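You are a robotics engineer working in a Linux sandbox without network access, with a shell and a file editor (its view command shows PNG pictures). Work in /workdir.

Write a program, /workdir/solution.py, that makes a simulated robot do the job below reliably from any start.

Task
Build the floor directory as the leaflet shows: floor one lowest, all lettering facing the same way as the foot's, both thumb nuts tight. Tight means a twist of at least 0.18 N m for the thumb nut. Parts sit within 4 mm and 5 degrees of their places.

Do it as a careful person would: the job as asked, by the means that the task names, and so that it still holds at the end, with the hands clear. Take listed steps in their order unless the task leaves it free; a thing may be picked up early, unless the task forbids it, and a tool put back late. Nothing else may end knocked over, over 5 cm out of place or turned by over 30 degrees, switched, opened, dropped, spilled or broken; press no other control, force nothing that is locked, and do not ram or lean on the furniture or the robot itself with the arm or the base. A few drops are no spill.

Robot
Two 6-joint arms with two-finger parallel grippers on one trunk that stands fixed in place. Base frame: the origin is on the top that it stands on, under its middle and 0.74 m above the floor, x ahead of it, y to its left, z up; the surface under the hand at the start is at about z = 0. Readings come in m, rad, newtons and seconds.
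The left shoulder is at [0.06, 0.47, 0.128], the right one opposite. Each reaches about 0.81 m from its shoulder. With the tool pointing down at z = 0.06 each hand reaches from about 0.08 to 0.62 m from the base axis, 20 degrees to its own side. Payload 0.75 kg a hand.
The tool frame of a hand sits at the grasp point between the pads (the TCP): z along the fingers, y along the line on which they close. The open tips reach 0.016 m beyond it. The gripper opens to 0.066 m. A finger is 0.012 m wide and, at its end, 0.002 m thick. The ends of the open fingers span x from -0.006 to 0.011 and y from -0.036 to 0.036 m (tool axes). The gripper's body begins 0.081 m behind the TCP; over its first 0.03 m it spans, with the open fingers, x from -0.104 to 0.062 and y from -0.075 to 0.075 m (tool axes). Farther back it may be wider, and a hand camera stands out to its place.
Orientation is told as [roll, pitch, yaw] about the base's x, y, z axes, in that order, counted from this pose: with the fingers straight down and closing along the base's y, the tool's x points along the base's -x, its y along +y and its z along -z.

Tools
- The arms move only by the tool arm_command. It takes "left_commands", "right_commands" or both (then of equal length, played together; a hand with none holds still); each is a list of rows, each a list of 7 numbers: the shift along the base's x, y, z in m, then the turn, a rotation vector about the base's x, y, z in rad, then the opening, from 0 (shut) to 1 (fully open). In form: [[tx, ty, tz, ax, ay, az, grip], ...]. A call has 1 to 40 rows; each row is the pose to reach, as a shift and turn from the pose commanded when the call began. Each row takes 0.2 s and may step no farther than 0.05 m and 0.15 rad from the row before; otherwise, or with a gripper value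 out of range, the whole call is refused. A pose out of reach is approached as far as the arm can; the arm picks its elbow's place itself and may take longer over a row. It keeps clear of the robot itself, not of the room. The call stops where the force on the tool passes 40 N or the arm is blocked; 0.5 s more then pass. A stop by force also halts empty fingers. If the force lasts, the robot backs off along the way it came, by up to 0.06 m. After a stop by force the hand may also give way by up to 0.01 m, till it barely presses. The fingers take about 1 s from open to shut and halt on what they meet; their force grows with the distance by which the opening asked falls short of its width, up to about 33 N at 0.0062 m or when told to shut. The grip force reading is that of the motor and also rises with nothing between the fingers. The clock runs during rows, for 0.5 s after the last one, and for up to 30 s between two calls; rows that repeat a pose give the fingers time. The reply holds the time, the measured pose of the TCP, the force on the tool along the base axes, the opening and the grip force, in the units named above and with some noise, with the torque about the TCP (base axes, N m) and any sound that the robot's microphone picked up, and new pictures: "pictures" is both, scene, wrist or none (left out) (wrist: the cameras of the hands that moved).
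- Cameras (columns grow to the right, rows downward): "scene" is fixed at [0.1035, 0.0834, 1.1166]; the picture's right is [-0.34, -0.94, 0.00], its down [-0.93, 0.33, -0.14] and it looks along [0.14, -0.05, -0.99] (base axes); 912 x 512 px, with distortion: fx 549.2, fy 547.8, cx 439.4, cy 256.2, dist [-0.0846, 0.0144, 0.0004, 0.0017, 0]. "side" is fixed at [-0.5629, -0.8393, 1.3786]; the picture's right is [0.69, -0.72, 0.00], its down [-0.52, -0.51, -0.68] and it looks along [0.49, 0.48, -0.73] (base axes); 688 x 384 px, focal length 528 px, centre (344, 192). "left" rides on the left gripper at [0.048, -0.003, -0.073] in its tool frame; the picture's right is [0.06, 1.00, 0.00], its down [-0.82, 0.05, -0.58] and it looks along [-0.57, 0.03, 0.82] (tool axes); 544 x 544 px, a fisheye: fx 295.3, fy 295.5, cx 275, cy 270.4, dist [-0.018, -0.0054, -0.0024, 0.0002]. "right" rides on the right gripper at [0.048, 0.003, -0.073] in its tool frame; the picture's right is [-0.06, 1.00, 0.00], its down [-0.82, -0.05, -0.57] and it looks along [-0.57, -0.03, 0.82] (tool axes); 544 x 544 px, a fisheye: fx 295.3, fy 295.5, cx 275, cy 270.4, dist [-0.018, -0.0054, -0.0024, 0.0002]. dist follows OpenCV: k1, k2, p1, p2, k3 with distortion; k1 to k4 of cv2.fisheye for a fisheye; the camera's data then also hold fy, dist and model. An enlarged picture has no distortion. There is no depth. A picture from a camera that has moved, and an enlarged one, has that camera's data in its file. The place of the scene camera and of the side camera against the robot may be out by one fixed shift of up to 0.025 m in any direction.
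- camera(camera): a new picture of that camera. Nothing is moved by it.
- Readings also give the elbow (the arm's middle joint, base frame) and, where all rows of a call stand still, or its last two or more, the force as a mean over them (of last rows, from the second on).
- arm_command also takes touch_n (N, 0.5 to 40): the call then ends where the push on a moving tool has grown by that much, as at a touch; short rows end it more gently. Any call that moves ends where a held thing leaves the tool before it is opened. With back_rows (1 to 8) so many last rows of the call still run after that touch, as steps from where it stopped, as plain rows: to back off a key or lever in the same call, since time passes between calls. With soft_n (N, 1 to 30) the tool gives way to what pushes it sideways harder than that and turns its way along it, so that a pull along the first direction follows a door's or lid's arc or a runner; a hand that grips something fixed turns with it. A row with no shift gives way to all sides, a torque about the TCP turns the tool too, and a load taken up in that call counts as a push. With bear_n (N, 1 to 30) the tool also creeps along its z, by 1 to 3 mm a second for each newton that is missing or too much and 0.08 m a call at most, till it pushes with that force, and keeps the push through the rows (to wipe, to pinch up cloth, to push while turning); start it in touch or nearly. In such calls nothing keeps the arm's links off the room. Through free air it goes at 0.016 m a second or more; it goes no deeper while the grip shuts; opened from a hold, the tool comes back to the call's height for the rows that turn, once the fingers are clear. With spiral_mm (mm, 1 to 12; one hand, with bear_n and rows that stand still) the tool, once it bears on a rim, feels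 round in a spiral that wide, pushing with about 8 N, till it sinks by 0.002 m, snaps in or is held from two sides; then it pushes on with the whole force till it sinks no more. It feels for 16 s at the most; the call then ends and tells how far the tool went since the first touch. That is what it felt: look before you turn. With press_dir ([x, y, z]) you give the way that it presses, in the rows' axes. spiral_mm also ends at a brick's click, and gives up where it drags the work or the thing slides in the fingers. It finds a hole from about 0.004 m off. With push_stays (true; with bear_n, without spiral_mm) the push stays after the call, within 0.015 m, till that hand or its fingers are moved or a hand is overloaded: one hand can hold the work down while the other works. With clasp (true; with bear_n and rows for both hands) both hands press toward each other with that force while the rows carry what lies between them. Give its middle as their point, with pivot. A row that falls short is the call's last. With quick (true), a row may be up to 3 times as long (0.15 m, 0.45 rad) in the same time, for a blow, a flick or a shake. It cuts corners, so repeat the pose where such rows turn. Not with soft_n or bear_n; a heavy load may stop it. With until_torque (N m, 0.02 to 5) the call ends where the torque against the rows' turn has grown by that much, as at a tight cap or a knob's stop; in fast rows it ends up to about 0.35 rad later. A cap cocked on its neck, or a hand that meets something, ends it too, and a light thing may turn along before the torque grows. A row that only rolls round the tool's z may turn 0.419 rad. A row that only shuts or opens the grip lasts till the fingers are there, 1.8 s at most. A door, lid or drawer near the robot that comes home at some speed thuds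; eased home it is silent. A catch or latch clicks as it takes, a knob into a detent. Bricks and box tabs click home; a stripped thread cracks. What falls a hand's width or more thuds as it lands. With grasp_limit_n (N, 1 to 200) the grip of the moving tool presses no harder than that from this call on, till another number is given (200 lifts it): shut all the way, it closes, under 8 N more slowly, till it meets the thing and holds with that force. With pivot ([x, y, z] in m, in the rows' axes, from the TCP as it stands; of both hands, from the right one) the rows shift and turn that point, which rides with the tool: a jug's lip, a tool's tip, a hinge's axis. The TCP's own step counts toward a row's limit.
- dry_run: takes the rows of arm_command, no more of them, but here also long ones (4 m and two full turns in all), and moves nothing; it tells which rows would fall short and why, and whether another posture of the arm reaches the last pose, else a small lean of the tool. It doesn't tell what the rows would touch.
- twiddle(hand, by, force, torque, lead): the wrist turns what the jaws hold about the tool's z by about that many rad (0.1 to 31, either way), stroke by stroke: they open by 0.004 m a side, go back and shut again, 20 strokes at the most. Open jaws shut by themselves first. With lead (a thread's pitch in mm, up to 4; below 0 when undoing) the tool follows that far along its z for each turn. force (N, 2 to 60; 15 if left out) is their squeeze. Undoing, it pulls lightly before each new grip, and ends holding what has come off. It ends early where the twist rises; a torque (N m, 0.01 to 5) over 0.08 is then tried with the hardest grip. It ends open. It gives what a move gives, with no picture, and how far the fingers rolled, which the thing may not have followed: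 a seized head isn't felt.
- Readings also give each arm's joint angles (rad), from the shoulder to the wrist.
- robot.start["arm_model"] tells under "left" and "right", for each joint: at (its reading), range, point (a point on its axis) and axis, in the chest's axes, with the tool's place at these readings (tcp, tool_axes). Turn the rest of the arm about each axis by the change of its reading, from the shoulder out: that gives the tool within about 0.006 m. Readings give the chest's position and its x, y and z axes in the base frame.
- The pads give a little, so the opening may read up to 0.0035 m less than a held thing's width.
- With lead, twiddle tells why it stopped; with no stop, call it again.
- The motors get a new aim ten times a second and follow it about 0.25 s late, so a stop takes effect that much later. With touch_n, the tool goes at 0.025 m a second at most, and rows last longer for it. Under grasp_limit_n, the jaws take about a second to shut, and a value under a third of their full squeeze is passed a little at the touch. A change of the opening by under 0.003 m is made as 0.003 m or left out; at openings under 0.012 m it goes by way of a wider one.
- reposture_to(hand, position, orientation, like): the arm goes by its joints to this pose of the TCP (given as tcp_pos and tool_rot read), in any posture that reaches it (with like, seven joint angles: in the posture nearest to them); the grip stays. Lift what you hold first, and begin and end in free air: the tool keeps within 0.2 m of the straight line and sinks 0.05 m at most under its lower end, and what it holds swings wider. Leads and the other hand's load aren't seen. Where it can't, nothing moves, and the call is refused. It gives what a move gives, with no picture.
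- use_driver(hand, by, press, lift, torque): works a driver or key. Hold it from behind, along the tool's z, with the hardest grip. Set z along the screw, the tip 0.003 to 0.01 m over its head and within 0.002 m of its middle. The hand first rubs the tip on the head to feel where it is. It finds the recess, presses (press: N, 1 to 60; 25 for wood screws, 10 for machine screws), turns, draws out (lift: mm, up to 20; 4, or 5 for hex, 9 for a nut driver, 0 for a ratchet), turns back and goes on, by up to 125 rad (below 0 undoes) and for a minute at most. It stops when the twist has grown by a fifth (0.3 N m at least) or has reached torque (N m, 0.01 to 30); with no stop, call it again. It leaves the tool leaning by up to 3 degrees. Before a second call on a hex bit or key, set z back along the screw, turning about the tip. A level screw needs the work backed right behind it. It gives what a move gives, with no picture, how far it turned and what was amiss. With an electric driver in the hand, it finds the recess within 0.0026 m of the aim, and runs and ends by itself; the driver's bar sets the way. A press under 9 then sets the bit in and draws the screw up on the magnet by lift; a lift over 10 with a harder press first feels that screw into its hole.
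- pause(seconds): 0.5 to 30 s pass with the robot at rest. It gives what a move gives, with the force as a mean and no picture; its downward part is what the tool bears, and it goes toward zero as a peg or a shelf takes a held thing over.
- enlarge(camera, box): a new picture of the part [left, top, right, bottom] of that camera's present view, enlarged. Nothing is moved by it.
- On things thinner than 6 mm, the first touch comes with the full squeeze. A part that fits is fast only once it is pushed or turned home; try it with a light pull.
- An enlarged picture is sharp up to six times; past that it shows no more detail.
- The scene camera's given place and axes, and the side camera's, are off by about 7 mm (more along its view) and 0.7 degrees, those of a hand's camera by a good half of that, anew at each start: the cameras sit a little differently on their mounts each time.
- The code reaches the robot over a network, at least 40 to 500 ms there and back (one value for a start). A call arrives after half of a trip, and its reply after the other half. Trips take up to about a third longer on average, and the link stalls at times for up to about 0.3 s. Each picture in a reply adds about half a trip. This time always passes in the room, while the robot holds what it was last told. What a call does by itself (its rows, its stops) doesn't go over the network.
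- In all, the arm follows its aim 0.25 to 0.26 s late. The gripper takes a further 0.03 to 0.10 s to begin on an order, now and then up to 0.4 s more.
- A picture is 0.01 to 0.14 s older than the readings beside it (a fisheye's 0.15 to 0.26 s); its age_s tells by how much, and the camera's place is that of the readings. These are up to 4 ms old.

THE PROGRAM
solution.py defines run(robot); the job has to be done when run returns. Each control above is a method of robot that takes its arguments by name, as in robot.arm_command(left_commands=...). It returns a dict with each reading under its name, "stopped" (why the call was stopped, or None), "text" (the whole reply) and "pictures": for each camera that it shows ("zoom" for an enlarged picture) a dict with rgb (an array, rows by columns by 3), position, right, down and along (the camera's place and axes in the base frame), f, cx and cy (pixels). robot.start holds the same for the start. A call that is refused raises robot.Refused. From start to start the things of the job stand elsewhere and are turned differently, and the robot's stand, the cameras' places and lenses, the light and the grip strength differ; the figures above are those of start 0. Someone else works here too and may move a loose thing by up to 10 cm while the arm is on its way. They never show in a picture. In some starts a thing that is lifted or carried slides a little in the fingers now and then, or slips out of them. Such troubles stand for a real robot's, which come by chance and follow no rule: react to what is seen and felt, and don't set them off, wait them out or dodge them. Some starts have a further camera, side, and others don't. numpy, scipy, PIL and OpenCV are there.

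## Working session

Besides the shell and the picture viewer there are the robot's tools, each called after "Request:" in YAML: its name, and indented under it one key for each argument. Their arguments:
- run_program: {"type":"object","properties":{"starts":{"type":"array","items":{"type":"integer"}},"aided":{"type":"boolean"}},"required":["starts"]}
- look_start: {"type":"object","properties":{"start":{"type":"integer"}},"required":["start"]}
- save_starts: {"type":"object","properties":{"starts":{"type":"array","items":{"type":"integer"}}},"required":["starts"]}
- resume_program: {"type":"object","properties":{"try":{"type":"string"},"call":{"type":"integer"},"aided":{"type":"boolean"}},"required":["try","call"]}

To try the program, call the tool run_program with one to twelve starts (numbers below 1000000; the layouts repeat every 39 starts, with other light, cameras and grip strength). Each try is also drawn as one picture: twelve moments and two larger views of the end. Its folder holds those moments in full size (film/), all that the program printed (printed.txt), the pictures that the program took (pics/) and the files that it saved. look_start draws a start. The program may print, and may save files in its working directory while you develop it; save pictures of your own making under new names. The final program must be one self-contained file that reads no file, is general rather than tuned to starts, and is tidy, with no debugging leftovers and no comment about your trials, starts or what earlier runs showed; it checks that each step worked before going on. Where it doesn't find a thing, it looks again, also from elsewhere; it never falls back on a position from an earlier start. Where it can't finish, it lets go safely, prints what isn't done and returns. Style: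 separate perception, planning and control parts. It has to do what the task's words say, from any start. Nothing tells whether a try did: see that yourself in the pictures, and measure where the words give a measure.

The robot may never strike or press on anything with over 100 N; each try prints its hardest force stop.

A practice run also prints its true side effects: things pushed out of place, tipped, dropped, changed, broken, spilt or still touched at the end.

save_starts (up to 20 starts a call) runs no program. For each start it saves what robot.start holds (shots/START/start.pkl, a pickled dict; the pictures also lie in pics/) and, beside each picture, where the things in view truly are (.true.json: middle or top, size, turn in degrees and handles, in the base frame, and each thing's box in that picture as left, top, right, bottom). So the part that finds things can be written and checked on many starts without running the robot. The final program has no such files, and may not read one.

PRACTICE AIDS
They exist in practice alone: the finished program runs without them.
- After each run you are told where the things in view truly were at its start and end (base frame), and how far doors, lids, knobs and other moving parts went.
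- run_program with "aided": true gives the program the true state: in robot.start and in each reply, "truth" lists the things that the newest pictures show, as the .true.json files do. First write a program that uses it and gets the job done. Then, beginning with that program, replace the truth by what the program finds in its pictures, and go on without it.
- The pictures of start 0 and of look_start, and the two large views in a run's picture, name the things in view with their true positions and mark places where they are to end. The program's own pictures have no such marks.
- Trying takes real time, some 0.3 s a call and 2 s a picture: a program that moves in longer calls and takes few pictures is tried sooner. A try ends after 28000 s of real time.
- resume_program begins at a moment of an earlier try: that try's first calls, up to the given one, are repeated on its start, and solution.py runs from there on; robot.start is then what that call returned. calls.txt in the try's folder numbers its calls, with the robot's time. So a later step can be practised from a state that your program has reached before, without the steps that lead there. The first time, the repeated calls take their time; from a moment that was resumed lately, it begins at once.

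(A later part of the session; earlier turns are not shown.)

Request:
resume_program:
  try: "runs/014_start2"
  call: 418
  aided: true

```text
start 2: the program ran to its end; ended at 1033 s after 207 calls; force stops 0; side effects: sign nut1 is still touched; picture: runs/019_start2/film.png
truly, at the start (base frame, m): grooved post middle [0.243, -0.298, 0.123], turned 142.0 degrees; grooved post middle [0.2, -0.353, 0.123], turned -128.0 degrees; top rail middle [0.43, -0.309, 0.01], turned 82.0 degrees; floor slat middle [0.28, 0.247, 0.019], turned -88.0 degrees; floor slat middle [0.19, 0.244, 0.019], turned -88.0 degrees; floor slat middle [0.34, 0.249, 0.019], turned -88.0 degrees; floor slat middle [0.22, 0.245, 0.019], turned -88.0 degrees; floor slat middle [0.16, 0.243, 0.019], turned -88.0 degrees; floor slat middle [0.31, 0.248, 0.019], turned -88.0 degrees; floor slat middle [0.25, 0.246, 0.019], turned -88.0 degrees; welcome plate middle [0.37, 0.25, 0.029], turned -88.0 degrees; thumb nut middle [0.174, -0.094, 0.009], turned 55.0 degrees; thumb nut middle [0.16, -0.034, 0.009], turned -13.0 degrees; sign foot middle [0.33, -0.07, 0.018], turned -90.0 degrees; slat holder middle [0.265, 0.246, 0.007], turned -88.0 degrees; post holder middle [0.221, -0.326, 0.015], turned -128.0 degrees
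truly, at the end (base frame, m): grooved post middle [0.332, -0.18, 0.125], turned 89.0 degrees; grooved post middle [0.335, 0.036, 0.125], turned -91.0 degrees; top rail middle [0.332, -0.071, 0.23], turned -91.0 degrees; floor slat middle [0.335, -0.071, 0.049], turned -91.0 degrees; floor slat middle [0.334, -0.073, 0.075], turned -91.0 degrees; floor slat middle [0.334, -0.073, 0.101], turned -91.0 degrees; floor slat middle [0.334, -0.072, 0.127], turned -91.0 degrees; floor slat middle [0.333, -0.072, 0.153], turned -91.0 degrees; floor slat middle [0.332, -0.073, 0.179], turned -91.0 degrees; floor slat middle [0.332, -0.073, 0.205], turned -91.0 degrees; welcome plate middle [0.367, 0.251, 0.029], turned -88.0 degrees; thumb nut middle [0.333, 0.036, 0.239], turned -36.0 degrees; thumb nut middle [0.331, -0.18, 0.239], turned 23.0 degrees; sign foot middle [0.336, -0.071, 0.018], turned -91.0 degrees; leaflet middle [0.641, -0.14, 0.133], turned -95.0 degrees; slat holder middle [0.262, 0.247, 0.007], turned -88.0 degrees
first nut 525 888; FAILED Lost('the second nut is not where it should be')
```

```bash
cd /workdir; cut -c1-130 runs/019_start2*/log.txt | sed 's/  */ /g' | grep -v "CHECK\| fit \|roll 4\|measured\|worst\|travel\|\^\^" | sed -n '/slide/,$p'
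```

```text
 439 757.5 slide [ 0.5 0. -0.2] [0.1 0.2 0.1] F [ 8.7 10.7 6.4]
 447 764.0 hold [ 1.9 0.3 13.1] height 5.7 tilt 1.0
 457 778.8 hold [ 1.7 -0. 12. ] height 5.0 tilt 0.9
 467 793.1 hold [ 0.6 0.3 11.4] height 4.2 tilt 0.8
 475 805.0 hold [ 1. -1. 12.] height 3.4 tilt 0.9
 487 822.6 hold [ 1.4 0.2 12.2] height 2.7 tilt 0.8
 498 838.3 hold [ 1. -0.5 11.9] height 1.8 tilt 1.0
 508 852.6 hold [ 1.2 0. 11.4] height 1.0 tilt 1.1
 509 854.4 roll 1.40 q6 -1.068 lag 0.006 twist 0.09 gap 25.7 [([0.329, -0.18, 0.24], 58.0)]
 511 864.7 roll 3.59 q6 2.518 lag 0.009 twist 0.03 gap 25.7 [([0.329, -0.179, 0.239], -148.0)]
 517 872.0 hold [ 1.1 -0.6 11.3] height 0.2 tilt 0.9
 519 883.5 STOP arm_command stopped in row 6 (right hand): the torque grew by the amount asked; the commanded pose is now the mea
 520 884.3 roll 0.04 q6 0.786 lag 0.026 twist 0.27 gap 24.2 [([0.327, -0.179, 0.239], 26.0)]
 521 885.1 roll 0.04 q6 0.818 lag 0.029 twist 0.33 gap 24.2 [([0.327, -0.179, 0.239], 24.0)]
 522 886.0 roll 0.04 q6 0.849 lag 0.033 twist 0.32 gap 24.2 [([0.327, -0.179, 0.239], 22.0)]
 525 888.3 STEP second nut
 525 888.3 CLOSE_ON left second nut pad[-0. -3.4 10.4] z[0.0, 0.17, -0.98] x[-0.0, -1.0, -0.2]
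 533 900.1 held pad[-0. -3. 11.1] z[0.0, 0.17, -0.99] x[-0.0, -1.0, -0.2] gap 24.2
 535 902.2 BROUGHT ('left', (-1, np.float64(5.235987755982988)))
 543 917.3 hover True [-0.2 0.5 1.2] F [ 8.5 -13.1 5. ]
 549 923.9 hover True [ 0.3 -0.3 -0.9] F [ 10.9 -17.4 7.7]
 550 925.3 slide [0.8 0.7 1. ] [ 0.1 -0.1 0.1] F [ 10.5 -16.5 8.8]
 558 932.4 hold [ 0.4 -0.1 12.1] height 6.1 tilt 9.8
 560 937.9 roll 5.00 q6 2.514 lag 0.003 twist 0.06 gap 24.6 [([0.33, 0.038, 0.244], -180.0), ([0.33, -0.178, 0.238], 23.0)]
 566 944.6 hold [-0.6 -0.1 12.1] height 5.5 tilt 9.8
 568 949.9 roll 5.00 q6 2.512 lag 0.005 twist 0.03 gap 25.0 [([0.329, 0.039, 0.243], -93.0), ([0.33, -0.178, 0.238], 24.0)]
 576 959.7 hold [ 1.4 -0. 11.1] height 4.7 tilt 9.3
 578 964.7 roll 5.00 q6 2.512 lag 0.009 twist 0.05 gap 26.1 [([0.33, 0.04, 0.243], -29.0), ([0.33, -0.179, 0.238], 23.0)]
 585 972.8 hold [ 0.7 0.1 11.5] height 3.9 tilt 9.6
 595 987.6 hold [ 0.3 -0.5 12.1] height 3.1 tilt 9.4
 608 1007.4 hold [ 0.6 -0.1 13.1] height 2.4 tilt 9.8
 618 1022.3 hold [ 1.1 0.6 11.7] height 1.6 tilt 9.6
 625 1032.2 Traceback (most recent call last):
 File "solution.py", line 2429, in run
 try: JOB.work()
 File "solution.py", line 2324, in work
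 step()
 File "solution.py", line 2311, in nut
 self.studs.remove(self.fit(NutFitter, NutMating(self.world, self.world.thing(name), self.studs))[0])
 File "solution.py", line 2297, in fit
 fitter.work()
 File "solution.py", line 2003, in work
 return self.release()
 File "solution.py", line 2167, in release
 self.screw_down()
 File "solution.py", line 2173, in screw_down
 self.take_hold(first, axis)
 File "solution.py", line 2381, in f
 r=old(s,*a,**k)
 File "solution.py", line 2203, in take_hold
 self.measure()
 File "solution.py", line 2381, in f
 r=old(s,*a,**k)
 File "solution.py", line 2029, in measure
 raise Lost(self.thing)
<run_path>.Lost: the second nut is not where it should be

 625 1032.2 END real 507
```

```bash
cd /workdir && ls && wc -l src/* dev/hooks.py && cat build.sh b.sh && ls runs | tail -30
```

```text
__pycache__
b.sh
build.sh
dev
err.pkl
exp
layouts.pkl
mk.sh
mont.py
pics
runs
shots
solution.py
src
start0
v
   135 src/a_head.py
    56 src/b_arm.py
   252 src/c_fit.py
   157 src/d_parts.py
   129 src/e_search.py
   263 src/f_belief.py
   130 src/g_survey.py
   183 src/h_room.py
   237 src/i_grasp.py
   173 src/j_mate.py
   123 src/k_control.py
   138 src/l_crew.py
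   269 src/m_fitter.py
    84 src/n_job.py
   103 dev/hooks.py
  2432 total
#!/bin/bash
# build.sh [extra files]: solution.py = src + extras
cat src/*.py "$@" > solution.py && python3 -m py_compile solution.py
#!/bin/bash
# b.sh 'python settings': development build with hooks
echo "$1" > /tmp/set.py; ./build.sh dev/hooks.py /tmp/set.py
006_start14
006_start23
007_start12
008_start0
009_start1
009_start14
009_start2
009_start24
009_start28
009_start34
009_start5
009_start6
010_start0
010_start2
010_start5
011_start0
012_start0
012_start2
013_start0
013_start1
013_start12
013_start5
013_start6
013_start7
014_start2
015_start2
016_start2
017_start2
018_start2
019_start2
```

```bash
cd /workdir && cat src/m_fitter.py src/n_job.py
```

```text
# ======================================================================================================
# Control: carrying out the matings
# ======================================================================================================

def spots(centres, half):
    return (np.array(centres, float)[:, None] + BOX_CORNERS * half).reshape(-1, 3)


class Fitter:
    """One hand takes its load through a mating while the other one's camera watches. Each kind of mating tells
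    what there is to watch (outlook), what the load is aimed at (targets), and makes attempts to get it in."""

    def __init__(self, crew, mating):
        self.crew, self.world, self.mating, self.thing, self.foot = crew, crew.world, mating, mating.thing, mating.foot
        self.hand, self.variant = crew.bring(self.thing, mating)
        self.arm, self.watcher = crew.arms[self.hand], other_hand(self.hand)
        self.start, self.seat = mating.path(self.variant)[0], mating.seat(self.variant)
        self.sights, self.distance, self.wish = self.outlook()

    def work(self):
        self.crew.go(self.hand, self.tool_for(self.start))
        self.post_watcher(self.wish)
        for _ in range(6):
            self.thing.loosen(SLIDE)
            self.measure()
            if self.attempt():
                return self.release()
            self.withdraw()
        raise Trouble(f"the {self.thing.name} does not go into its place")

    def tool_for(self, pose):
        return self.mating.anchor(self.variant) @ pose @ inverse(self.thing.local)

    def place(self):
        """The load's pose in the foot's frame."""
        return inverse(self.mating.anchor(self.variant)) @ self.thing.pose

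    def postures(self):
        tools = self.mating.tools(self.variant, self.crew.held(self.hand))
        return [q for q in (posture(self.hand, tool) for tool in tools) if q is not None]

    def post_watcher(self, wish):
        if not self.crew.watch(self.watcher, apply(self.foot.pose, self.sights), self.distance, wish, self.postures()):
            self.crew.park(self.watcher, ask=False)
            self.watcher = "scene"

    def measure(self):
        """Both cameras find the load and what it is aimed at."""
        box = apply(self.foot.pose, spots(self.sights, 0.03))
        found = [self.crew.look(camera, self.targets() + [self.thing], points)[-1]
                 for camera, points in ((self.hand, None), (self.watcher, box))]
        if True not in found:
            raise Lost(self.thing)

    def pin_down(self, points, limit):
        """Measure, and once more from the side if that leaves points of the load in doubt along one line."""
        self.measure()
        doubt = max((self.world.belief.worst(self.thing, target, points) for target in self.targets()), key=norm)
        if norm(doubt) > limit and self.watcher in HANDS:
            self.post_watcher(lambda ray: 0.3 * self.wish(ray) + 10 * (ray @ unit(doubt)) ** 2)
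            self.measure()

    def hover(self, pose, points, across=0.001, height=0.002):
        """Come to rest in free air with these points of the load in their places."""
        return self.arm.settle(self.tool_for(pose), apply(self.thing.local, points), across, height)

    def slide(self, *poses, pace=0.12):
        """Move in touch with the work; gives by how much the load stays above the last pose."""
        self.arm.line(*[self.tool_for(pose) for pose in poses], pace=pace, free=False, rest=1)
        return self.place()[2, 3] - poses[-1][2, 3]

    def press(self, pose):
        """Slide to a pose, and aim lower if the arm's friction keeps the load above it."""
        high = self.slide(pose)
        if high > 0.0015:
            self.slide(raised(pose, -min(high, 0.004)))
        return self.place()[2, 3] - pose[2, 3]

    def off(self, pose, points):
        """Look, after a touch that may have turned the load in the fingers, how far its points lie from a pose's."""
        self.thing.loosen(spread(1.2, (2, 3, 1)))
        self.measure()
        return apply(self.place(), points) - apply(pose, points)

    def withdraw(self):
        self.slide(raised(self.place(), max(self.start[2, 3] - self.place()[2, 3], 0.002)), pace=0.25)
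        self.thing.loosen(spread(1.2, (2, 3, 1)))
        self.arm.line(self.tool_for(self.start))

    def release(self):
        self.thing.attach(self.foot, inverse(self.foot.pose) @ self.mating.anchor(self.variant) @ self.seat, self.PLAY)
        self.crew.let_go(self.hand, self.crew.widths[self.hand], self.mating.retreat(self.arm.tool.pose))


class PostFitter(Fitter):
    PLAY = spread((0.4, 0.4, 0.3), (0.3, 0.3, 1))

    def outlook(self):
        return spots([(self.seat[0, 3], 0, FOOT_TOP + 0.006)], (0.0125, 0.0125, 0.005)), 0.2, dipping(35)

    def targets(self):
        return [self.foot]

    def attempt(self):
        stage, lean, inset = functools.partial(self.mating.stage, self.variant), self.mating.LEAN, self.mating.INSET
        corner = [POST_HALF * self.variant[1]]
        self.hover(stage(lean, inset, -0.005), corner, 0.002)
        self.pin_down(corner, 0.0012)
        self.hover(stage(lean, inset, 0.0015), corner, 0.0025, 0.001)
        self.press(stage(lean, 0.001, 0.004))
        self.press(stage(lean, -0.006, 0.0075))
        for share, depth in ((0.7, 0.009), (0.35, 0.012), (0, 0.016)):
            if self.press(stage(share * lean, -0.008, depth)) > 0.006:
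                return False
        self.slide(stage(0, -0.002, 0.021))
        return self.press(raised(self.seat, -0.001)) < 0.004


class SlatFitter(Fitter):
    PLAY = spread((0.8, 0.5, 0.5), (1, 0.2, 0.2))

    def outlook(self):
        sights = spots(along_x((-0.095, 0.095), 0, POST_TOP + 0.02), (0.002, 0.012, 0.015))
        return sights, 0.22, looking(self.foot.pose[:3, 1] - 0.5 * EZ)

    def targets(self):
        return self.mating.posts()

    def attempt(self):
        stage, roll, inset = functools.partial(self.mating.stage, self.variant), self.mating.ROLL, self.mating.INSET
        ends, entered = along_x((-SLAT_HALF, SLAT_HALF), 0, 0), shift(z=POST_TOP - 0.014)
        self.hover(stage(roll, inset, -0.026), ends)
        self.pin_down(ends, 0.0013)
        self.hover(stage(roll, inset, -0.003), ends, 0.0008)
        self.press(stage(roll, inset, 0.003))
        self.press(stage(roll, -0.002, 0.0045))
        self.slide(stage(0.6 * roll, -0.003, 0.007))
        self.slide(stage(0.25 * roll, -0.003, 0.01), entered)
        if (np.abs(self.off(entered, ends)) > (0.005, 0.004, 0.007)).any():
            return False
        self.slide(raised(self.seat, 0.004), pace=0.3)
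        return self.press(raised(self.seat, -0.001)) < 0.005


class RailFitter(Fitter):
    PLAY = spread((0.8, 0.8, 0.3), (0.5, 0.2, 0.3))

    def outlook(self):
        sights = spots(along_x((-SOCKET_X, SOCKET_X), 0, POST_TOP + 0.015), (0.012, 0.012, 0.01))
        return sights, 0.22, looking(self.foot.pose[:3, 1] - 0.4 * EZ)

    def targets(self):
        return self.mating.posts()

    def attempt(self):
        holes, entered = along_x((-SOCKET_X, SOCKET_X), 0, 0), raised(self.seat, 0.011)
        self.hover(raised(self.seat, 0.03), holes)
        self.pin_down(holes, 0.001)
        self.hover(raised(self.seat, 0.024), holes, 0.0008, 0.0012)
        self.press(entered)
        if (np.abs(self.off(entered, holes)) > (0.004, 0.004, 0.006)).any():
            return False
        return self.press(raised(self.seat, -0.001)) < 0.004


class NutFitter(Fitter):
    """Slips a nut over its stud, and screws it down with strokes of the wrist until the twist has risen."""

    GRIP, TIGHT, ROLLS = np.array([0.0008, 0, 0.012]), 0.28, np.linspace(-2.5, 2.5, 21)

    def outlook(self):
        return spots([self.seat[:3, 3] + 0.018 * EZ], (0.006, 0.006, 0.012)), 0.17, dipping(15)

    def targets(self):
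        return [self.world.thing("rail"), self.mating.post(self.variant)]

    def postures(self):
        return [np.r_[self.arm.limb.joints[:5], roll] for roll in self.ROLLS[::2]]

    def attempt(self):
        tip, mouth = STUD_TIP - POST_LENGTH - RAIL_THICKNESS, [np.zeros(3)]
        self.hover(raised(self.seat, tip + 0.006), mouth)
        self.pin_down(mouth, 0.0007)
        self.hover(raised(self.seat, tip + 0.002), mouth, 0.0006, 0.0015)
        self.press(raised(self.seat, THREAD_LENGTH))
        return (np.abs(self.off(raised(self.seat, THREAD_LENGTH), mouth)) < (0.004, 0.004, 0.003)).all()

    def release(self):
        self.thing.attach(self.foot, inverse(self.foot.pose) @ self.mating.anchor(self.variant) @ raised(self.seat, THREAD_LENGTH),
                          spread((1, 1, 0.3), 0.3))
        self.screw_down()
        self.crew.let_go(self.hand, 2 * NUT_RADIUS, self.mating.retreat(self.arm.tool.pose))

    def screw_down(self):
        (first, last), axis, idle = self.stroke_ends(), self.arm.tool.pose[:3, 2], []
        for _ in range(int(60 / (last - first)) + 3):
            self.take_hold(first, axis)
            start, left = self.arm.limb.joints[5], self.height() / THREAD_PITCH * 2 * np.pi
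            brisk = np.clip(left - 5, 0, last - start)
            try:
                self.arm.roll(brisk, 0.3, until_torque=0.15)
                self.arm.roll(last - start - brisk, 0.08, until_torque=0.12)
                idle.append(self.arm.twist())
            except Stopped:
                pass
            if self.tighten(min(np.median(idle or [0.1]), 0.15), last - 0.1):
                return
            self.thing.local = raised(self.thing.local, -THREAD_PITCH * (self.arm.limb.joints[5] - start) / (2 * np.pi))
        raise Trouble(f"the {self.thing.name} does not get tight")

    def height(self):
        return self.thing.local[2, 3] - self.world.thing("rail").local[2, 3] - RAIL_THICKNESS

    def stroke_ends(self):
        """The range round the present roll of the wrist in which the hand touches nothing."""
        room, q = Room(self.world, self.hand, 0.036, self.mating.built()), self.arm.limb.joints
        blocked = [roll for roll in self.ROLLS if room.clearance(np.r_[q[:5], roll]) < 0.002]
        return (max([roll + 0.25 for roll in blocked if roll < q[5]], default=self.ROLLS[0]),
                min([roll - 0.25 for roll in blocked if roll > q[5]], default=self.ROLLS[-1]))

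    def take_hold(self, roll, axis):
        """Open, roll the wrist back, centre the fingers on the nut and shut them."""
        self.arm.grip(0.036)
        self.arm.regain_aim()
        self.arm.roll(roll - self.arm.limb.joints[5], 0.4)
        self.thing.loosen(spread((1, 1, 0.1), 0.2))
        self.measure()
        rotation = turn(np.cross(self.arm.tool.pose[:3, 2], axis)) @ self.arm.tool.pose[:3, :3]
        tool = frame(rotation, apply(self.thing.pose, 0.0105 * EZ) - rotation @ self.GRIP)
        if (np.abs(self.arm.miss(tool, [self.GRIP])) > (0.0007, 0.0007, 0.0013)).any():
            self.arm.settle(tool, [self.GRIP], 0.0009, 0.0013, tries=6)
        self.arm.grip(0)
        if self.arm.limb.gap < 0.02:
            raise Lost(self.thing)

    def tighten(self, friction, last):
        """Small turns until the twist is there. It dips while the fingers slip to the next flats."""
        twists = []
        while self.arm.limb.joints[5] < last and self.arm.limb.gap > 0.02:
            self.arm.roll(0.035, 0.035)
            twists.append(self.arm.twist() - friction)
            if len(twists) > 1 and min(twists[-2:]) > self.TIGHT:
                return True
            if len(twists) > 9 and max(twists[-10:]) < 0.09:
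                break
        return False


class PlateFitter(Fitter):
    PLAY = spread((0.8, 0.8, 0.3), (4, 0.2, 0.3))

    def outlook(self):
        sights = spots(along_x((-0.07, 0.07), 0, POST_TOP + 0.03), (0.002, 0.006, 0.008))
        return sights, 0.2, looking(self.foot.pose[:3, 1] - 0.7 * EZ)

    def targets(self):
        return [self.world.thing("rail")]

    def attempt(self):
        stage, ends = functools.partial(self.mating.stage, self.variant), along_x((-PLATE_HALF, PLATE_HALF), 0, 0)
        self.hover(stage(1, 0.0035, -0.005), ends, 0.0015)
        self.pin_down(ends, 0.0013)
        self.press(stage(1, 0.0035, 0.004))
        self.press(stage(1, -0.002, 0.005))
        self.slide(stage(0.5, -0.002, 0.006), stage(0, -0.001, 0.009))
        self.press(raised(self.seat, -0.001))
        return (np.abs(self.off(self.seat, ends)) < (0.003, 0.003, 0.004)).all()


# ======================================================================================================
# The job
# ======================================================================================================

# Views of the table for the left hand, mirrored for the right: point, bearing, elevation and distance.
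SURVEY_VIEWS = [((0.31, 0.03), -52, 63, 0.42), ((0.30, 0.27), -29, 69, 0.40), ((0.42, 0.30), -10, 60, 0.42),
                ((0.14, 0.14), -75, 65, 0.40), ((0.42, 0.05), -35, 55, 0.45), ((0.25, 0.42), 20, 80, 0.42)]


class Job:
    def __init__(self, robot):
        self.crew = Crew(robot)
        self.world, self.done, self.sockets, self.studs = self.crew.world, [], [-1, 1], [-1, 1]

    def get_ready(self):
        crew = self.crew
        for hand, arm in crew.arms.items():
            arm.regain_aim()
            arm.follow([arm.limb.joints + (0, -0.25, 0, 0, 0.25, 0), posture(hand, parking_pose(hand))])
            for opening in (0.02, OPENING):
                arm.grip(opening)
                arm.send([arm.aim] * 2)
                crew.eyes.sight_fingers(crew.eyes.picture(hand))
        for first in range(0, len(SURVEY_VIEWS), 2):
            for hand, side in zip(HANDS, (1, -1)):
                for (x, y), bearing, elevation, distance in SURVEY_VIEWS[first:first + 2]:
                    crew.go(hand, viewing_pose(hand, np.array([x, side * y, 0]), side * bearing * DEG, elevation * DEG, distance), ask=False)
                    crew.survey.study(crew.eyes.picture(hand))
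            crew.survey.study(crew.eyes.picture("scene"))
            if not crew.survey.missing():
                break
        if crew.survey.missing():
            raise Trouble("not found: " + ", ".join(crew.survey.missing()))
        self.inspect()

    def inspect(self):
        """Close looks at the lettering and at the posts' grooves."""
        crew, world = self.crew, self.world
        for name, wish, distance in (("foot", 0.9, 0.28), ("rack", 1.4, 0.3), ("holder", 2.0, 0.2)):
            thing = world.thing(name)
            hand = HANDS[int(thing.pose[1, 3] < (-0.05 if name == "foot" else 0))]
            points = corners_of(thing)
            points = points[points[:, 2] > 0.1] if name == "holder" else points
            crew.watch(hand, points + 0.001 * EZ, distance, looking(thing.pose[:3, 1] - wish * EZ))
            view = crew.eyes.picture(hand, points)
            crew.eyes.sight(view, thing, loaded=True)
            if name == "holder":
                crew.survey.find_grooves(view)

    def fit(self, kind, mating):
        fitter = kind(self.crew, mating)
        fitter.work()
        self.crew.look(fitter.watcher, [fitter.foot, fitter.thing])
        return fitter.variant

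    def post(self, name):
        self.sockets.remove(self.fit(PostFitter, PostMating(self.world, self.world.thing(name), self.sockets))[0])

    def slat(self, name):
        self.fit(SlatFitter, SlatMating(self.world, self.world.thing(name), FLOOR_COLOURS.index(name)))

    def rail(self, name):
        self.fit(RailFitter, RailMating(self.world, self.world.thing(name)))

    def nut(self, name):
        self.studs.remove(self.fit(NutFitter, NutMating(self.world, self.world.thing(name), self.studs))[0])

    def plate(self, name):
        self.fit(PlateFitter, PlateMating(self.world, self.world.thing(name)))

    def steps(self):
        kinds = [(self.post, ("first post", "second post")), (self.slat, FLOOR_COLOURS), (self.rail, ("rail",)),
                 (self.nut, ("first nut", "second nut")), (self.plate, ("plate",))]
        return [("survey", self.get_ready)] + [(name, functools.partial(step, name)) for step, names in kinds for name in names]

    def work(self):
        for name, step in self.steps():
            if name not in self.done:
                step()
                self.done.append(name)


def run(robot):
    Job(robot).work()
```

```bash
cd /workdir && cat src/a_head.py src/b_arm.py src/d_parts.py
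```

```text
"""Builds the floor directory: two posts, seven slats, the top rail, two thumb nuts, the welcome plate.

The arms' readings are off by millimetres and degrees, so every grasp and every mating is aimed by
fitting the parts' edges in the pictures, relative to the fingers that the same pictures show.

Parts of this file: geometry, perception, planning, control, and the job itself.
"""
import collections
import contextlib
import functools
import itertools

import cv2
import numpy as np
from scipy.optimize import linear_sum_assignment
from scipy.spatial import ConvexHull
from scipy.spatial.transform import Rotation

# ======================================================================================================
# Geometry
# ======================================================================================================

DEG = np.pi / 180
MM = 0.001
HANDS = ("left", "right")
EX, EY, EZ = np.eye(3)
DOWN = np.diag([-1.0, 1.0, -1.0])
BOX_CORNERS = np.array(list(itertools.product((-1, 1), repeat=3)))


def turn(vector):
    """Rotation matrix of a rotation vector."""
    x, y, z = vector
    angle = (x * x + y * y + z * z) ** 0.5
    if angle < 1e-12:
        return np.eye(3)
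    k = np.array([[0, -z, y], [z, 0, -x], [-y, x, 0]]) / angle
    return np.eye(3) + np.sin(angle) * k + (1 - np.cos(angle)) * (k @ k)


def turn_vector(matrix):
    return Rotation.from_matrix(matrix[:3, :3]).as_rotvec()


def rot_x(angle):
    return turn((angle, 0, 0))


def rot_y(angle):
    return turn((0, angle, 0))


def rot_z(angle):
    return turn((0, 0, angle))


def frame(rotation=None, origin=(0, 0, 0)):
    pose = np.eye(4)
    if rotation is not None:
        pose[:3, :3] = rotation
    pose[:3, 3] = origin
    return pose


def shift(x=0.0, y=0.0, z=0.0):
    return frame(None, (x, y, z))


def flat_pose(x, y, yaw, z=0.0):
    return frame(rot_z(yaw), (x, y, z))


def inverse(pose):
    back = pose[:3, :3].T
    return frame(back, -back @ pose[:3, 3])


def apply(pose, points):
    return np.asarray(points, float) @ pose[:3, :3].T + pose[:3, 3]


def small_move(six, about=(0, 0, 0)):
    """A shift (first three numbers) and a turn (last three) about a point."""
    rotation = turn(six[3:])
    return frame(rotation, six[:3] + np.asarray(about) - rotation @ about)


def adjoint(pose):
    """Takes a small move in this frame to the same move in the outer frame, about that frame's origin."""
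    rotation = pose[:3, :3]
    return np.block([[rotation, np.cross(pose[:3, 3], rotation.T).T], [np.zeros((3, 3)), rotation]])


def difference(goal, pose):
    """Shift and turn, in base axes, that take pose to goal."""
    return np.r_[goal[:3, 3] - pose[:3, 3], turn_vector(goal[:3, :3] @ pose[:3, :3].T)]


def displaced(pose, six):
    return frame(turn(six[3:]) @ pose[:3, :3], pose[:3, 3] + six[:3])


def between(start, goal, share):
    return displaced(start, share * difference(goal, start))


def raised(pose, height):
    return shift(z=height) @ pose


def spread(shift_mm, turn_degrees):
    """Six standard deviations, in m and rad; each argument is one number or three."""
    return np.r_[np.ones(3) * shift_mm * MM, np.ones(3) * turn_degrees * DEG]


def norm(vector):
    return float(np.linalg.norm(vector))


def unit(vector):
    return np.asarray(vector, float) / norm(vector)


def wrap(angle):
    return (angle + np.pi) % (2 * np.pi) - np.pi


def yaw_of(pose):
    return float(np.arctan2(pose[1, 0], pose[0, 0]))


def lean_of(pose):
    return float(np.arccos(np.clip(pose[2, 2], -1, 1)))


SHOULDER = {"left": np.array([0.06, 0.47, 0.1279]), "right": np.array([0.06, -0.47, 0.1279])}
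JOINT_SIGN = {"left": np.array([-1, 1, 1, -1, 1, -1]), "right": np.ones(6)}
JOINT_LOW = np.array([-3.054, -1.815, 0.035, -3.054, -1.832, -3.054])
JOINT_HIGH = np.array([3.054, 1.221, 3.106, 3.054, 2.199, 3.054])
UPPER_ARM, FOREARM, HAND_LENGTH = np.array([0.06, 0.0, 0.3]), 0.3, 0.1997


def arm_chain(hand, q):
    """The tool's pose at these six joint angles, a point on each joint's axis, and the axes."""
    swing = rot_z(q[0])
    elbow = SHOULDER[hand] + swing @ rot_y(q[1]) @ UPPER_ARM
    forearm = swing @ rot_y(q[1] + q[2]) @ rot_z(q[3])
    wrist = elbow + FOREARM * forearm[:, 2]
    tool = forearm @ rot_y(q[4]) @ rot_z(q[5])
    points = np.array([SHOULDER[hand], SHOULDER[hand], elbow, wrist, wrist, wrist])
    axes = np.array([EZ, swing[:, 1], swing[:, 1], forearm[:, 2], forearm[:, 1], tool[:, 2]])
    return frame(tool, wrist + HAND_LENGTH * tool[:, 2]), points, axes


def tool_at(hand, q):
    return arm_chain(hand, q)[0]


def jacobian(hand, q):
    tool, points, axes = arm_chain(hand, q)
    return np.hstack([np.cross(axes, tool[:3, 3] - points), axes]).T


def joints_for(hand, tool, near=None):
    """Joint angles, elbow up, for a pose of the tool; None beyond the arm's length."""
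    wrist = tool[:3, 3] - HAND_LENGTH * tool[:3, 2] - SHOULDER[hand]
    span, upper, bend = norm(wrist), norm(UPPER_ARM), np.arctan2(UPPER_ARM[0], UPPER_ARM[2])
    if not 0.05 < span < upper + FOREARM:
        return None
    swing = np.arctan2(wrist[1], wrist[0])
    lift = np.arctan2(norm(wrist[:2]), wrist[2]) - bend
    lift -= np.arccos((upper ** 2 + span ** 2 - FOREARM ** 2) / (2 * upper * span))
    elbow = np.pi + bend - np.arccos((upper ** 2 + FOREARM ** 2 - span ** 2) / (2 * upper * FOREARM))
    rest = (rot_z(swing) @ rot_y(lift + elbow)).T @ tool[:3, :3]
    twist, pitch = np.arctan2(rest[1, 2], rest[0, 2]), np.arccos(np.clip(rest[2, 2], -1, 1))
    roll = np.arctan2(rest[2, 1], -rest[2, 0])
    plain = np.array([swing, lift, elbow, twist, pitch, roll])
    flipped = np.array([swing, lift, elbow, wrap(twist + np.pi), -pitch, wrap(roll + np.pi)])
    if near is None or np.abs(plain - near).sum() <= np.abs(flipped - near).sum():
        return plain
    return flipped


def camera_mount(hand):
    """The hand camera's pose in the tool's frame, as built."""
    side = 1 if hand == "left" else -1
    axes = np.array([[0.0597 * side, 0.9982, 0], [-0.8165, 0.0488 * side, -0.5753], [-0.5743, 0.0343 * side, 0.8179]])
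    u, _, v = np.linalg.svd(axes.T)
    return frame(u @ v, (0.0478, -0.0029 * side, -0.0729))


# ======================================================================================================
# Perception: the shapes of the parts and of the hand
# ======================================================================================================
# Each part's frame lies under its middle, x along its length, z up; lettering faces its -y.
# A post's x points out of its groove.

SOCKET_X, SOCKET_HALF, SOCKET_FLOOR, FOOT_TOP = 0.108, 0.0104, 0.008, 0.036
POST_LENGTH, STUD_TIP, POST_HALF, GROOVE_HALF = 0.211, 0.2334, 0.010, 0.0037
HOLDER_X, HOLDER_FLOOR, HOLDER_TOP = 0.035, 0.006, 0.030
SLAT_HALF, SLAT_HEIGHT, THICKNESS = 0.104, 0.026, 0.006
PLATE_HALF, PLATE_HEIGHT = 0.075, 0.045
RAIL_THICKNESS, RAIL_HEIGHT = 0.010, 0.020
NUT_RADIUS, NUT_HEIGHT, THREAD_LENGTH, THREAD_PITCH = 0.0133, 0.018, 0.006, 0.001
RACK_FLOOR, RACK_SLOTS = 0.006, np.arange(8) * 0.03 - 0.105
CARD_HALF, CARD_DEPTH, CARD_RIDGE = 0.21, 0.0965, np.array([0, 0.0375, 0.265])
POST_TOP = SOCKET_FLOOR + POST_LENGTH
FLOOR_COLOURS = ("red", "orange", "yellow", "green", "blue", "purple", "grey")


def foot_shape():
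    shape = Shape().box(-0.14, 0.14, -0.0547, 0.0547, 0, SOCKET_FLOOR)
    shape.box(-0.13, 0.13, -0.02, 0.02, SOCKET_FLOOR, FOOT_TOP)
    for x in (-SOCKET_X, SOCKET_X):
        shape.rectangle(x - SOCKET_HALF, x + SOCKET_HALF, -SOCKET_HALF, SOCKET_HALF, FOOT_TOP)
    return shape.block(-0.14, 0.14, -0.055, 0.055, 0, SOCKET_FLOOR).block(-0.13, 0.13, -0.02, 0.02, 0, FOOT_TOP)


def post_shape():
    h, groove, back = POST_HALF, GROOVE_HALF, POST_HALF - 0.007
    corners = [(-h, -h), (h, -h), (h, -groove), (back, -groove), (back, groove), (h, groove), (h, h), (-h, h)]
    shape = Shape().outline(corners, POST_LENGTH).outline(corners, 0)
    for x, y in corners:
        shape.line((x, y, 0), (x, y, POST_LENGTH))
    shape.solid(-h, back, -h, h, 0, POST_LENGTH)
    shape.solid(-h, h, groove, h, 0, POST_LENGTH).solid(-h, h, -h, -groove, 0, POST_LENGTH)
    shape.block(-h, h, -h, h, 0, POST_LENGTH).block(-0.003, 0.003, -0.003, 0.003, POST_LENGTH, STUD_TIP)
    return shape.rod(0.003, POST_LENGTH, STUD_TIP - 0.001).ring(0, 0, STUD_TIP, 0.002)


def board_shape(half, height):
    shape = Shape().box(-half + 0.0002, half - 0.0002, -0.00285, 0.00285, 0.0001, height - 0.0001)
    return shape.block(-half, half, -THICKNESS / 2, THICKNESS / 2, 0, height)


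def rail_shape():
    shape = Shape().box(-0.126, 0.126, -0.0129, 0.0129, 0, RAIL_THICKNESS)
    shape.box(-0.0798, 0.0798, -0.0076, 0.0076, RAIL_THICKNESS, RAIL_HEIGHT)
    shape.rectangle(-0.0762, 0.0762, -0.004, 0.004, RAIL_HEIGHT).block(-0.126, 0.126, -0.013, 0.013, 0, RAIL_HEIGHT)
    return shape.ring(-SOCKET_X, 0, RAIL_THICKNESS, 0.004).ring(SOCKET_X, 0, RAIL_THICKNESS, 0.004)


def nut_shape():
    shape = Shape().rod(NUT_RADIUS, 0.006, NUT_HEIGHT).rod(0.0073, 0, 0.006)
    shape.ring(0, 0, NUT_HEIGHT, NUT_RADIUS).ring(0, 0, 0.006, NUT_RADIUS)
    shape.block(-0.0125, 0.0125, -0.0125, 0.0125, 0, NUT_HEIGHT)
    return shape.ring(0, 0, 0, 0.0073).ring(0, 0, NUT_HEIGHT, 0.0031)


def rack_shape():
    shape = Shape().box(-0.085, 0.085, -0.125, 0.125, 0, RACK_FLOOR)
    walls = np.r_[-0.125, np.c_[RACK_SLOTS - 0.004, RACK_SLOTS + 0.004].ravel(), 0.125].reshape(-1, 2)
    for x, (y0, y1) in itertools.product((-0.062, 0.062), walls):
        shape.box(x - 0.007, x + 0.007, y0, y1, RACK_FLOOR, 0.014, bottom=False)
    return shape.block(-0.085, 0.085, -0.125, 0.125, 0, 0.014)


def full_rack_shape():
    """The rack before it is known which board stands where."""
    shape = Shape().box(-0.085, 0.085, -0.125, 0.125, 0, RACK_FLOOR).block(-0.104, 0.104, -0.125, 0.125, 0, 0.051)
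    for y in RACK_SLOTS[1:-1]:
        shape.add(board_shape(SLAT_HALF, SLAT_HEIGHT), shift(0, y, RACK_FLOOR))
    return shape


def holder_shape(full=False):
    """The posts' holder; if full, with posts whose grooves are not yet known."""
    shape = Shape().box(-0.07, 0.07, -0.035, 0.035, 0, HOLDER_TOP).block(-0.07, 0.07, -0.035, 0.035, 0, HOLDER_TOP)
    for x in (-HOLDER_X, HOLDER_X) if full else ():
        sides = x - POST_HALF, x + POST_HALF, -POST_HALF, POST_HALF, HOLDER_TOP
        shape.box(*sides, HOLDER_FLOOR + POST_LENGTH).block(*sides, HOLDER_FLOOR + STUD_TIP)
    return shape


def leaflet_shape():
    """A tent card; its blocks allow for its place being known only roughly."""
    half, front, ridge, back = CARD_HALF, np.array([0, -CARD_DEPTH, 0]), CARD_RIDGE, np.array([0, CARD_DEPTH, 0])
    shape = Shape().line(front - half * EX, front + half * EX, ridge + half * EX, ridge - half * EX, front - half * EX)
    shape.solids.append(hull([point + side * half * EX for point in (front, ridge, back) for side in (-1, 1)]))
    for foot in (front, back):
        slope = frame(rot_x(np.arctan2(foot[1] - ridge[1], ridge[2])), foot)
        shape.block(-half - 0.008, half + 0.008, -0.006, 0.006, 0, norm(ridge - foot) + 0.005, slope)
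    return shape


def hull(points):
    planes = np.unique(ConvexHull(points).equations.round(7), axis=0)
    return planes[:, :3], -planes[:, 3]


FOOT, POST, RAIL, NUT = foot_shape(), post_shape(), rail_shape(), nut_shape()
SLAT, PLATE = board_shape(SLAT_HALF, SLAT_HEIGHT), board_shape(PLATE_HALF, PLATE_HEIGHT)
RACK, FULL_RACK, HOLDER, FULL_HOLDER = rack_shape(), full_rack_shape(), holder_shape(), holder_shape(full=True)
LEAFLET = leaflet_shape()

OPENING = 0.066
TIP = np.array([0.0038, 0.0, 0.0158])


@functools.lru_cache(maxsize=64)
def finger_shape(gap):
    """Both fingers in the tool's frame, at this opening."""
    shape = Shape()
    for side in (-1, 1):
        def at(x, z, out=0.0):
            return x * MM, side * (gap / 2 + (out - 0.44 + 0.1015 * (16.65 - z)) * MM), z * MM

        shape.line(at(18.4, -34.4), at(8.8, 15.8), at(-1.1, 15.8), at(-23.7, -46.4))
        shape.line(at(10.0, -39.4), at(2.5, -1.7), at(-15.9, -52.4))
        shape.line(at(8.8, 15.8, 1.2), at(17.2, -27.4, 16.7))
        shape.solids.append(hull([at(8.8, 15.8), at(-1.1, 15.8), at(8.8, 15.8, 1.4), at(-1.1, 15.8, 1.4),
                                  at(19, -37), at(-26, -52), at(19, -37, 20), at(-26, -52, 20)]))
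        shape.solids.append(hull([at(x, z, out) for out in (0, 21) for x, z in
                                  ((19, -37), (25, -45), (26, -55), (18, -60), (18, -80), (-18, -80), (-26, -54))]))
    return shape.solid(-0.02, 0.02, -0.075, 0.075, -0.11, -0.0765)


# Balls (x, y, z, radius) that enclose the hand, in the tool's frame; a finger's y counts from its inner face.
FINGER_BALLS = MM * np.array([(4, 1, 11, 5.5), (3.5, 3, 2, 8), (2, 7, -12, 12), (0, 11, -30, 17), (-2, 15, -52, 23)])
HAND_BALLS = MM * np.array(
    [(0, y, -94, 23) for y in (-55, -28, 0, 28, 55)] + [(0, 0, -125, 34), (0, 0, -160, 34), (0, 0, -200, 42)]
    + [(-50, 0, -115, 26), (-88, -8, -113, 28), (-88, 8, -113, 28), (48, 0, -80, 17), (40, 0, -100, 22)])
FINGERS = 2 * len(FINGER_BALLS)


def hand_balls(gap):
    finger = FINGER_BALLS + (0, gap / 2, 0, 0)
    return np.vstack([finger, finger * (1, -1, 1, 1), HAND_BALLS])


def moved_balls(pose, balls):
    return np.c_[apply(pose, balls[:, :3]), balls[:, 3]]


def link_balls(points):
    """Balls round the forearm (six) and the upper arm (five), from the points on the joints' axes."""
    shoulder, elbow, wrist = points[1:4]
    fore, upper = np.linspace(0.87, 0.12, 6)[:, None], np.linspace(1, 0, 5)[:, None]
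    return np.c_[np.vstack([elbow + fore * (wrist - elbow), shoulder + upper * (elbow - shoulder)]),
                 MM * np.array([36, 30, 34, 36, 44, 52, 58, 56, 48, 48, 66])]


def balls_hide(balls, eye, points):
    rays, towards = points - eye, balls[:, :3] - eye
    share = np.clip(towards @ rays.T / (rays ** 2).sum(1), 0, 1)
    return (np.linalg.norm(towards[:, None] - share[..., None] * rays, axis=-1) < balls[:, 3:]).any(0)
```

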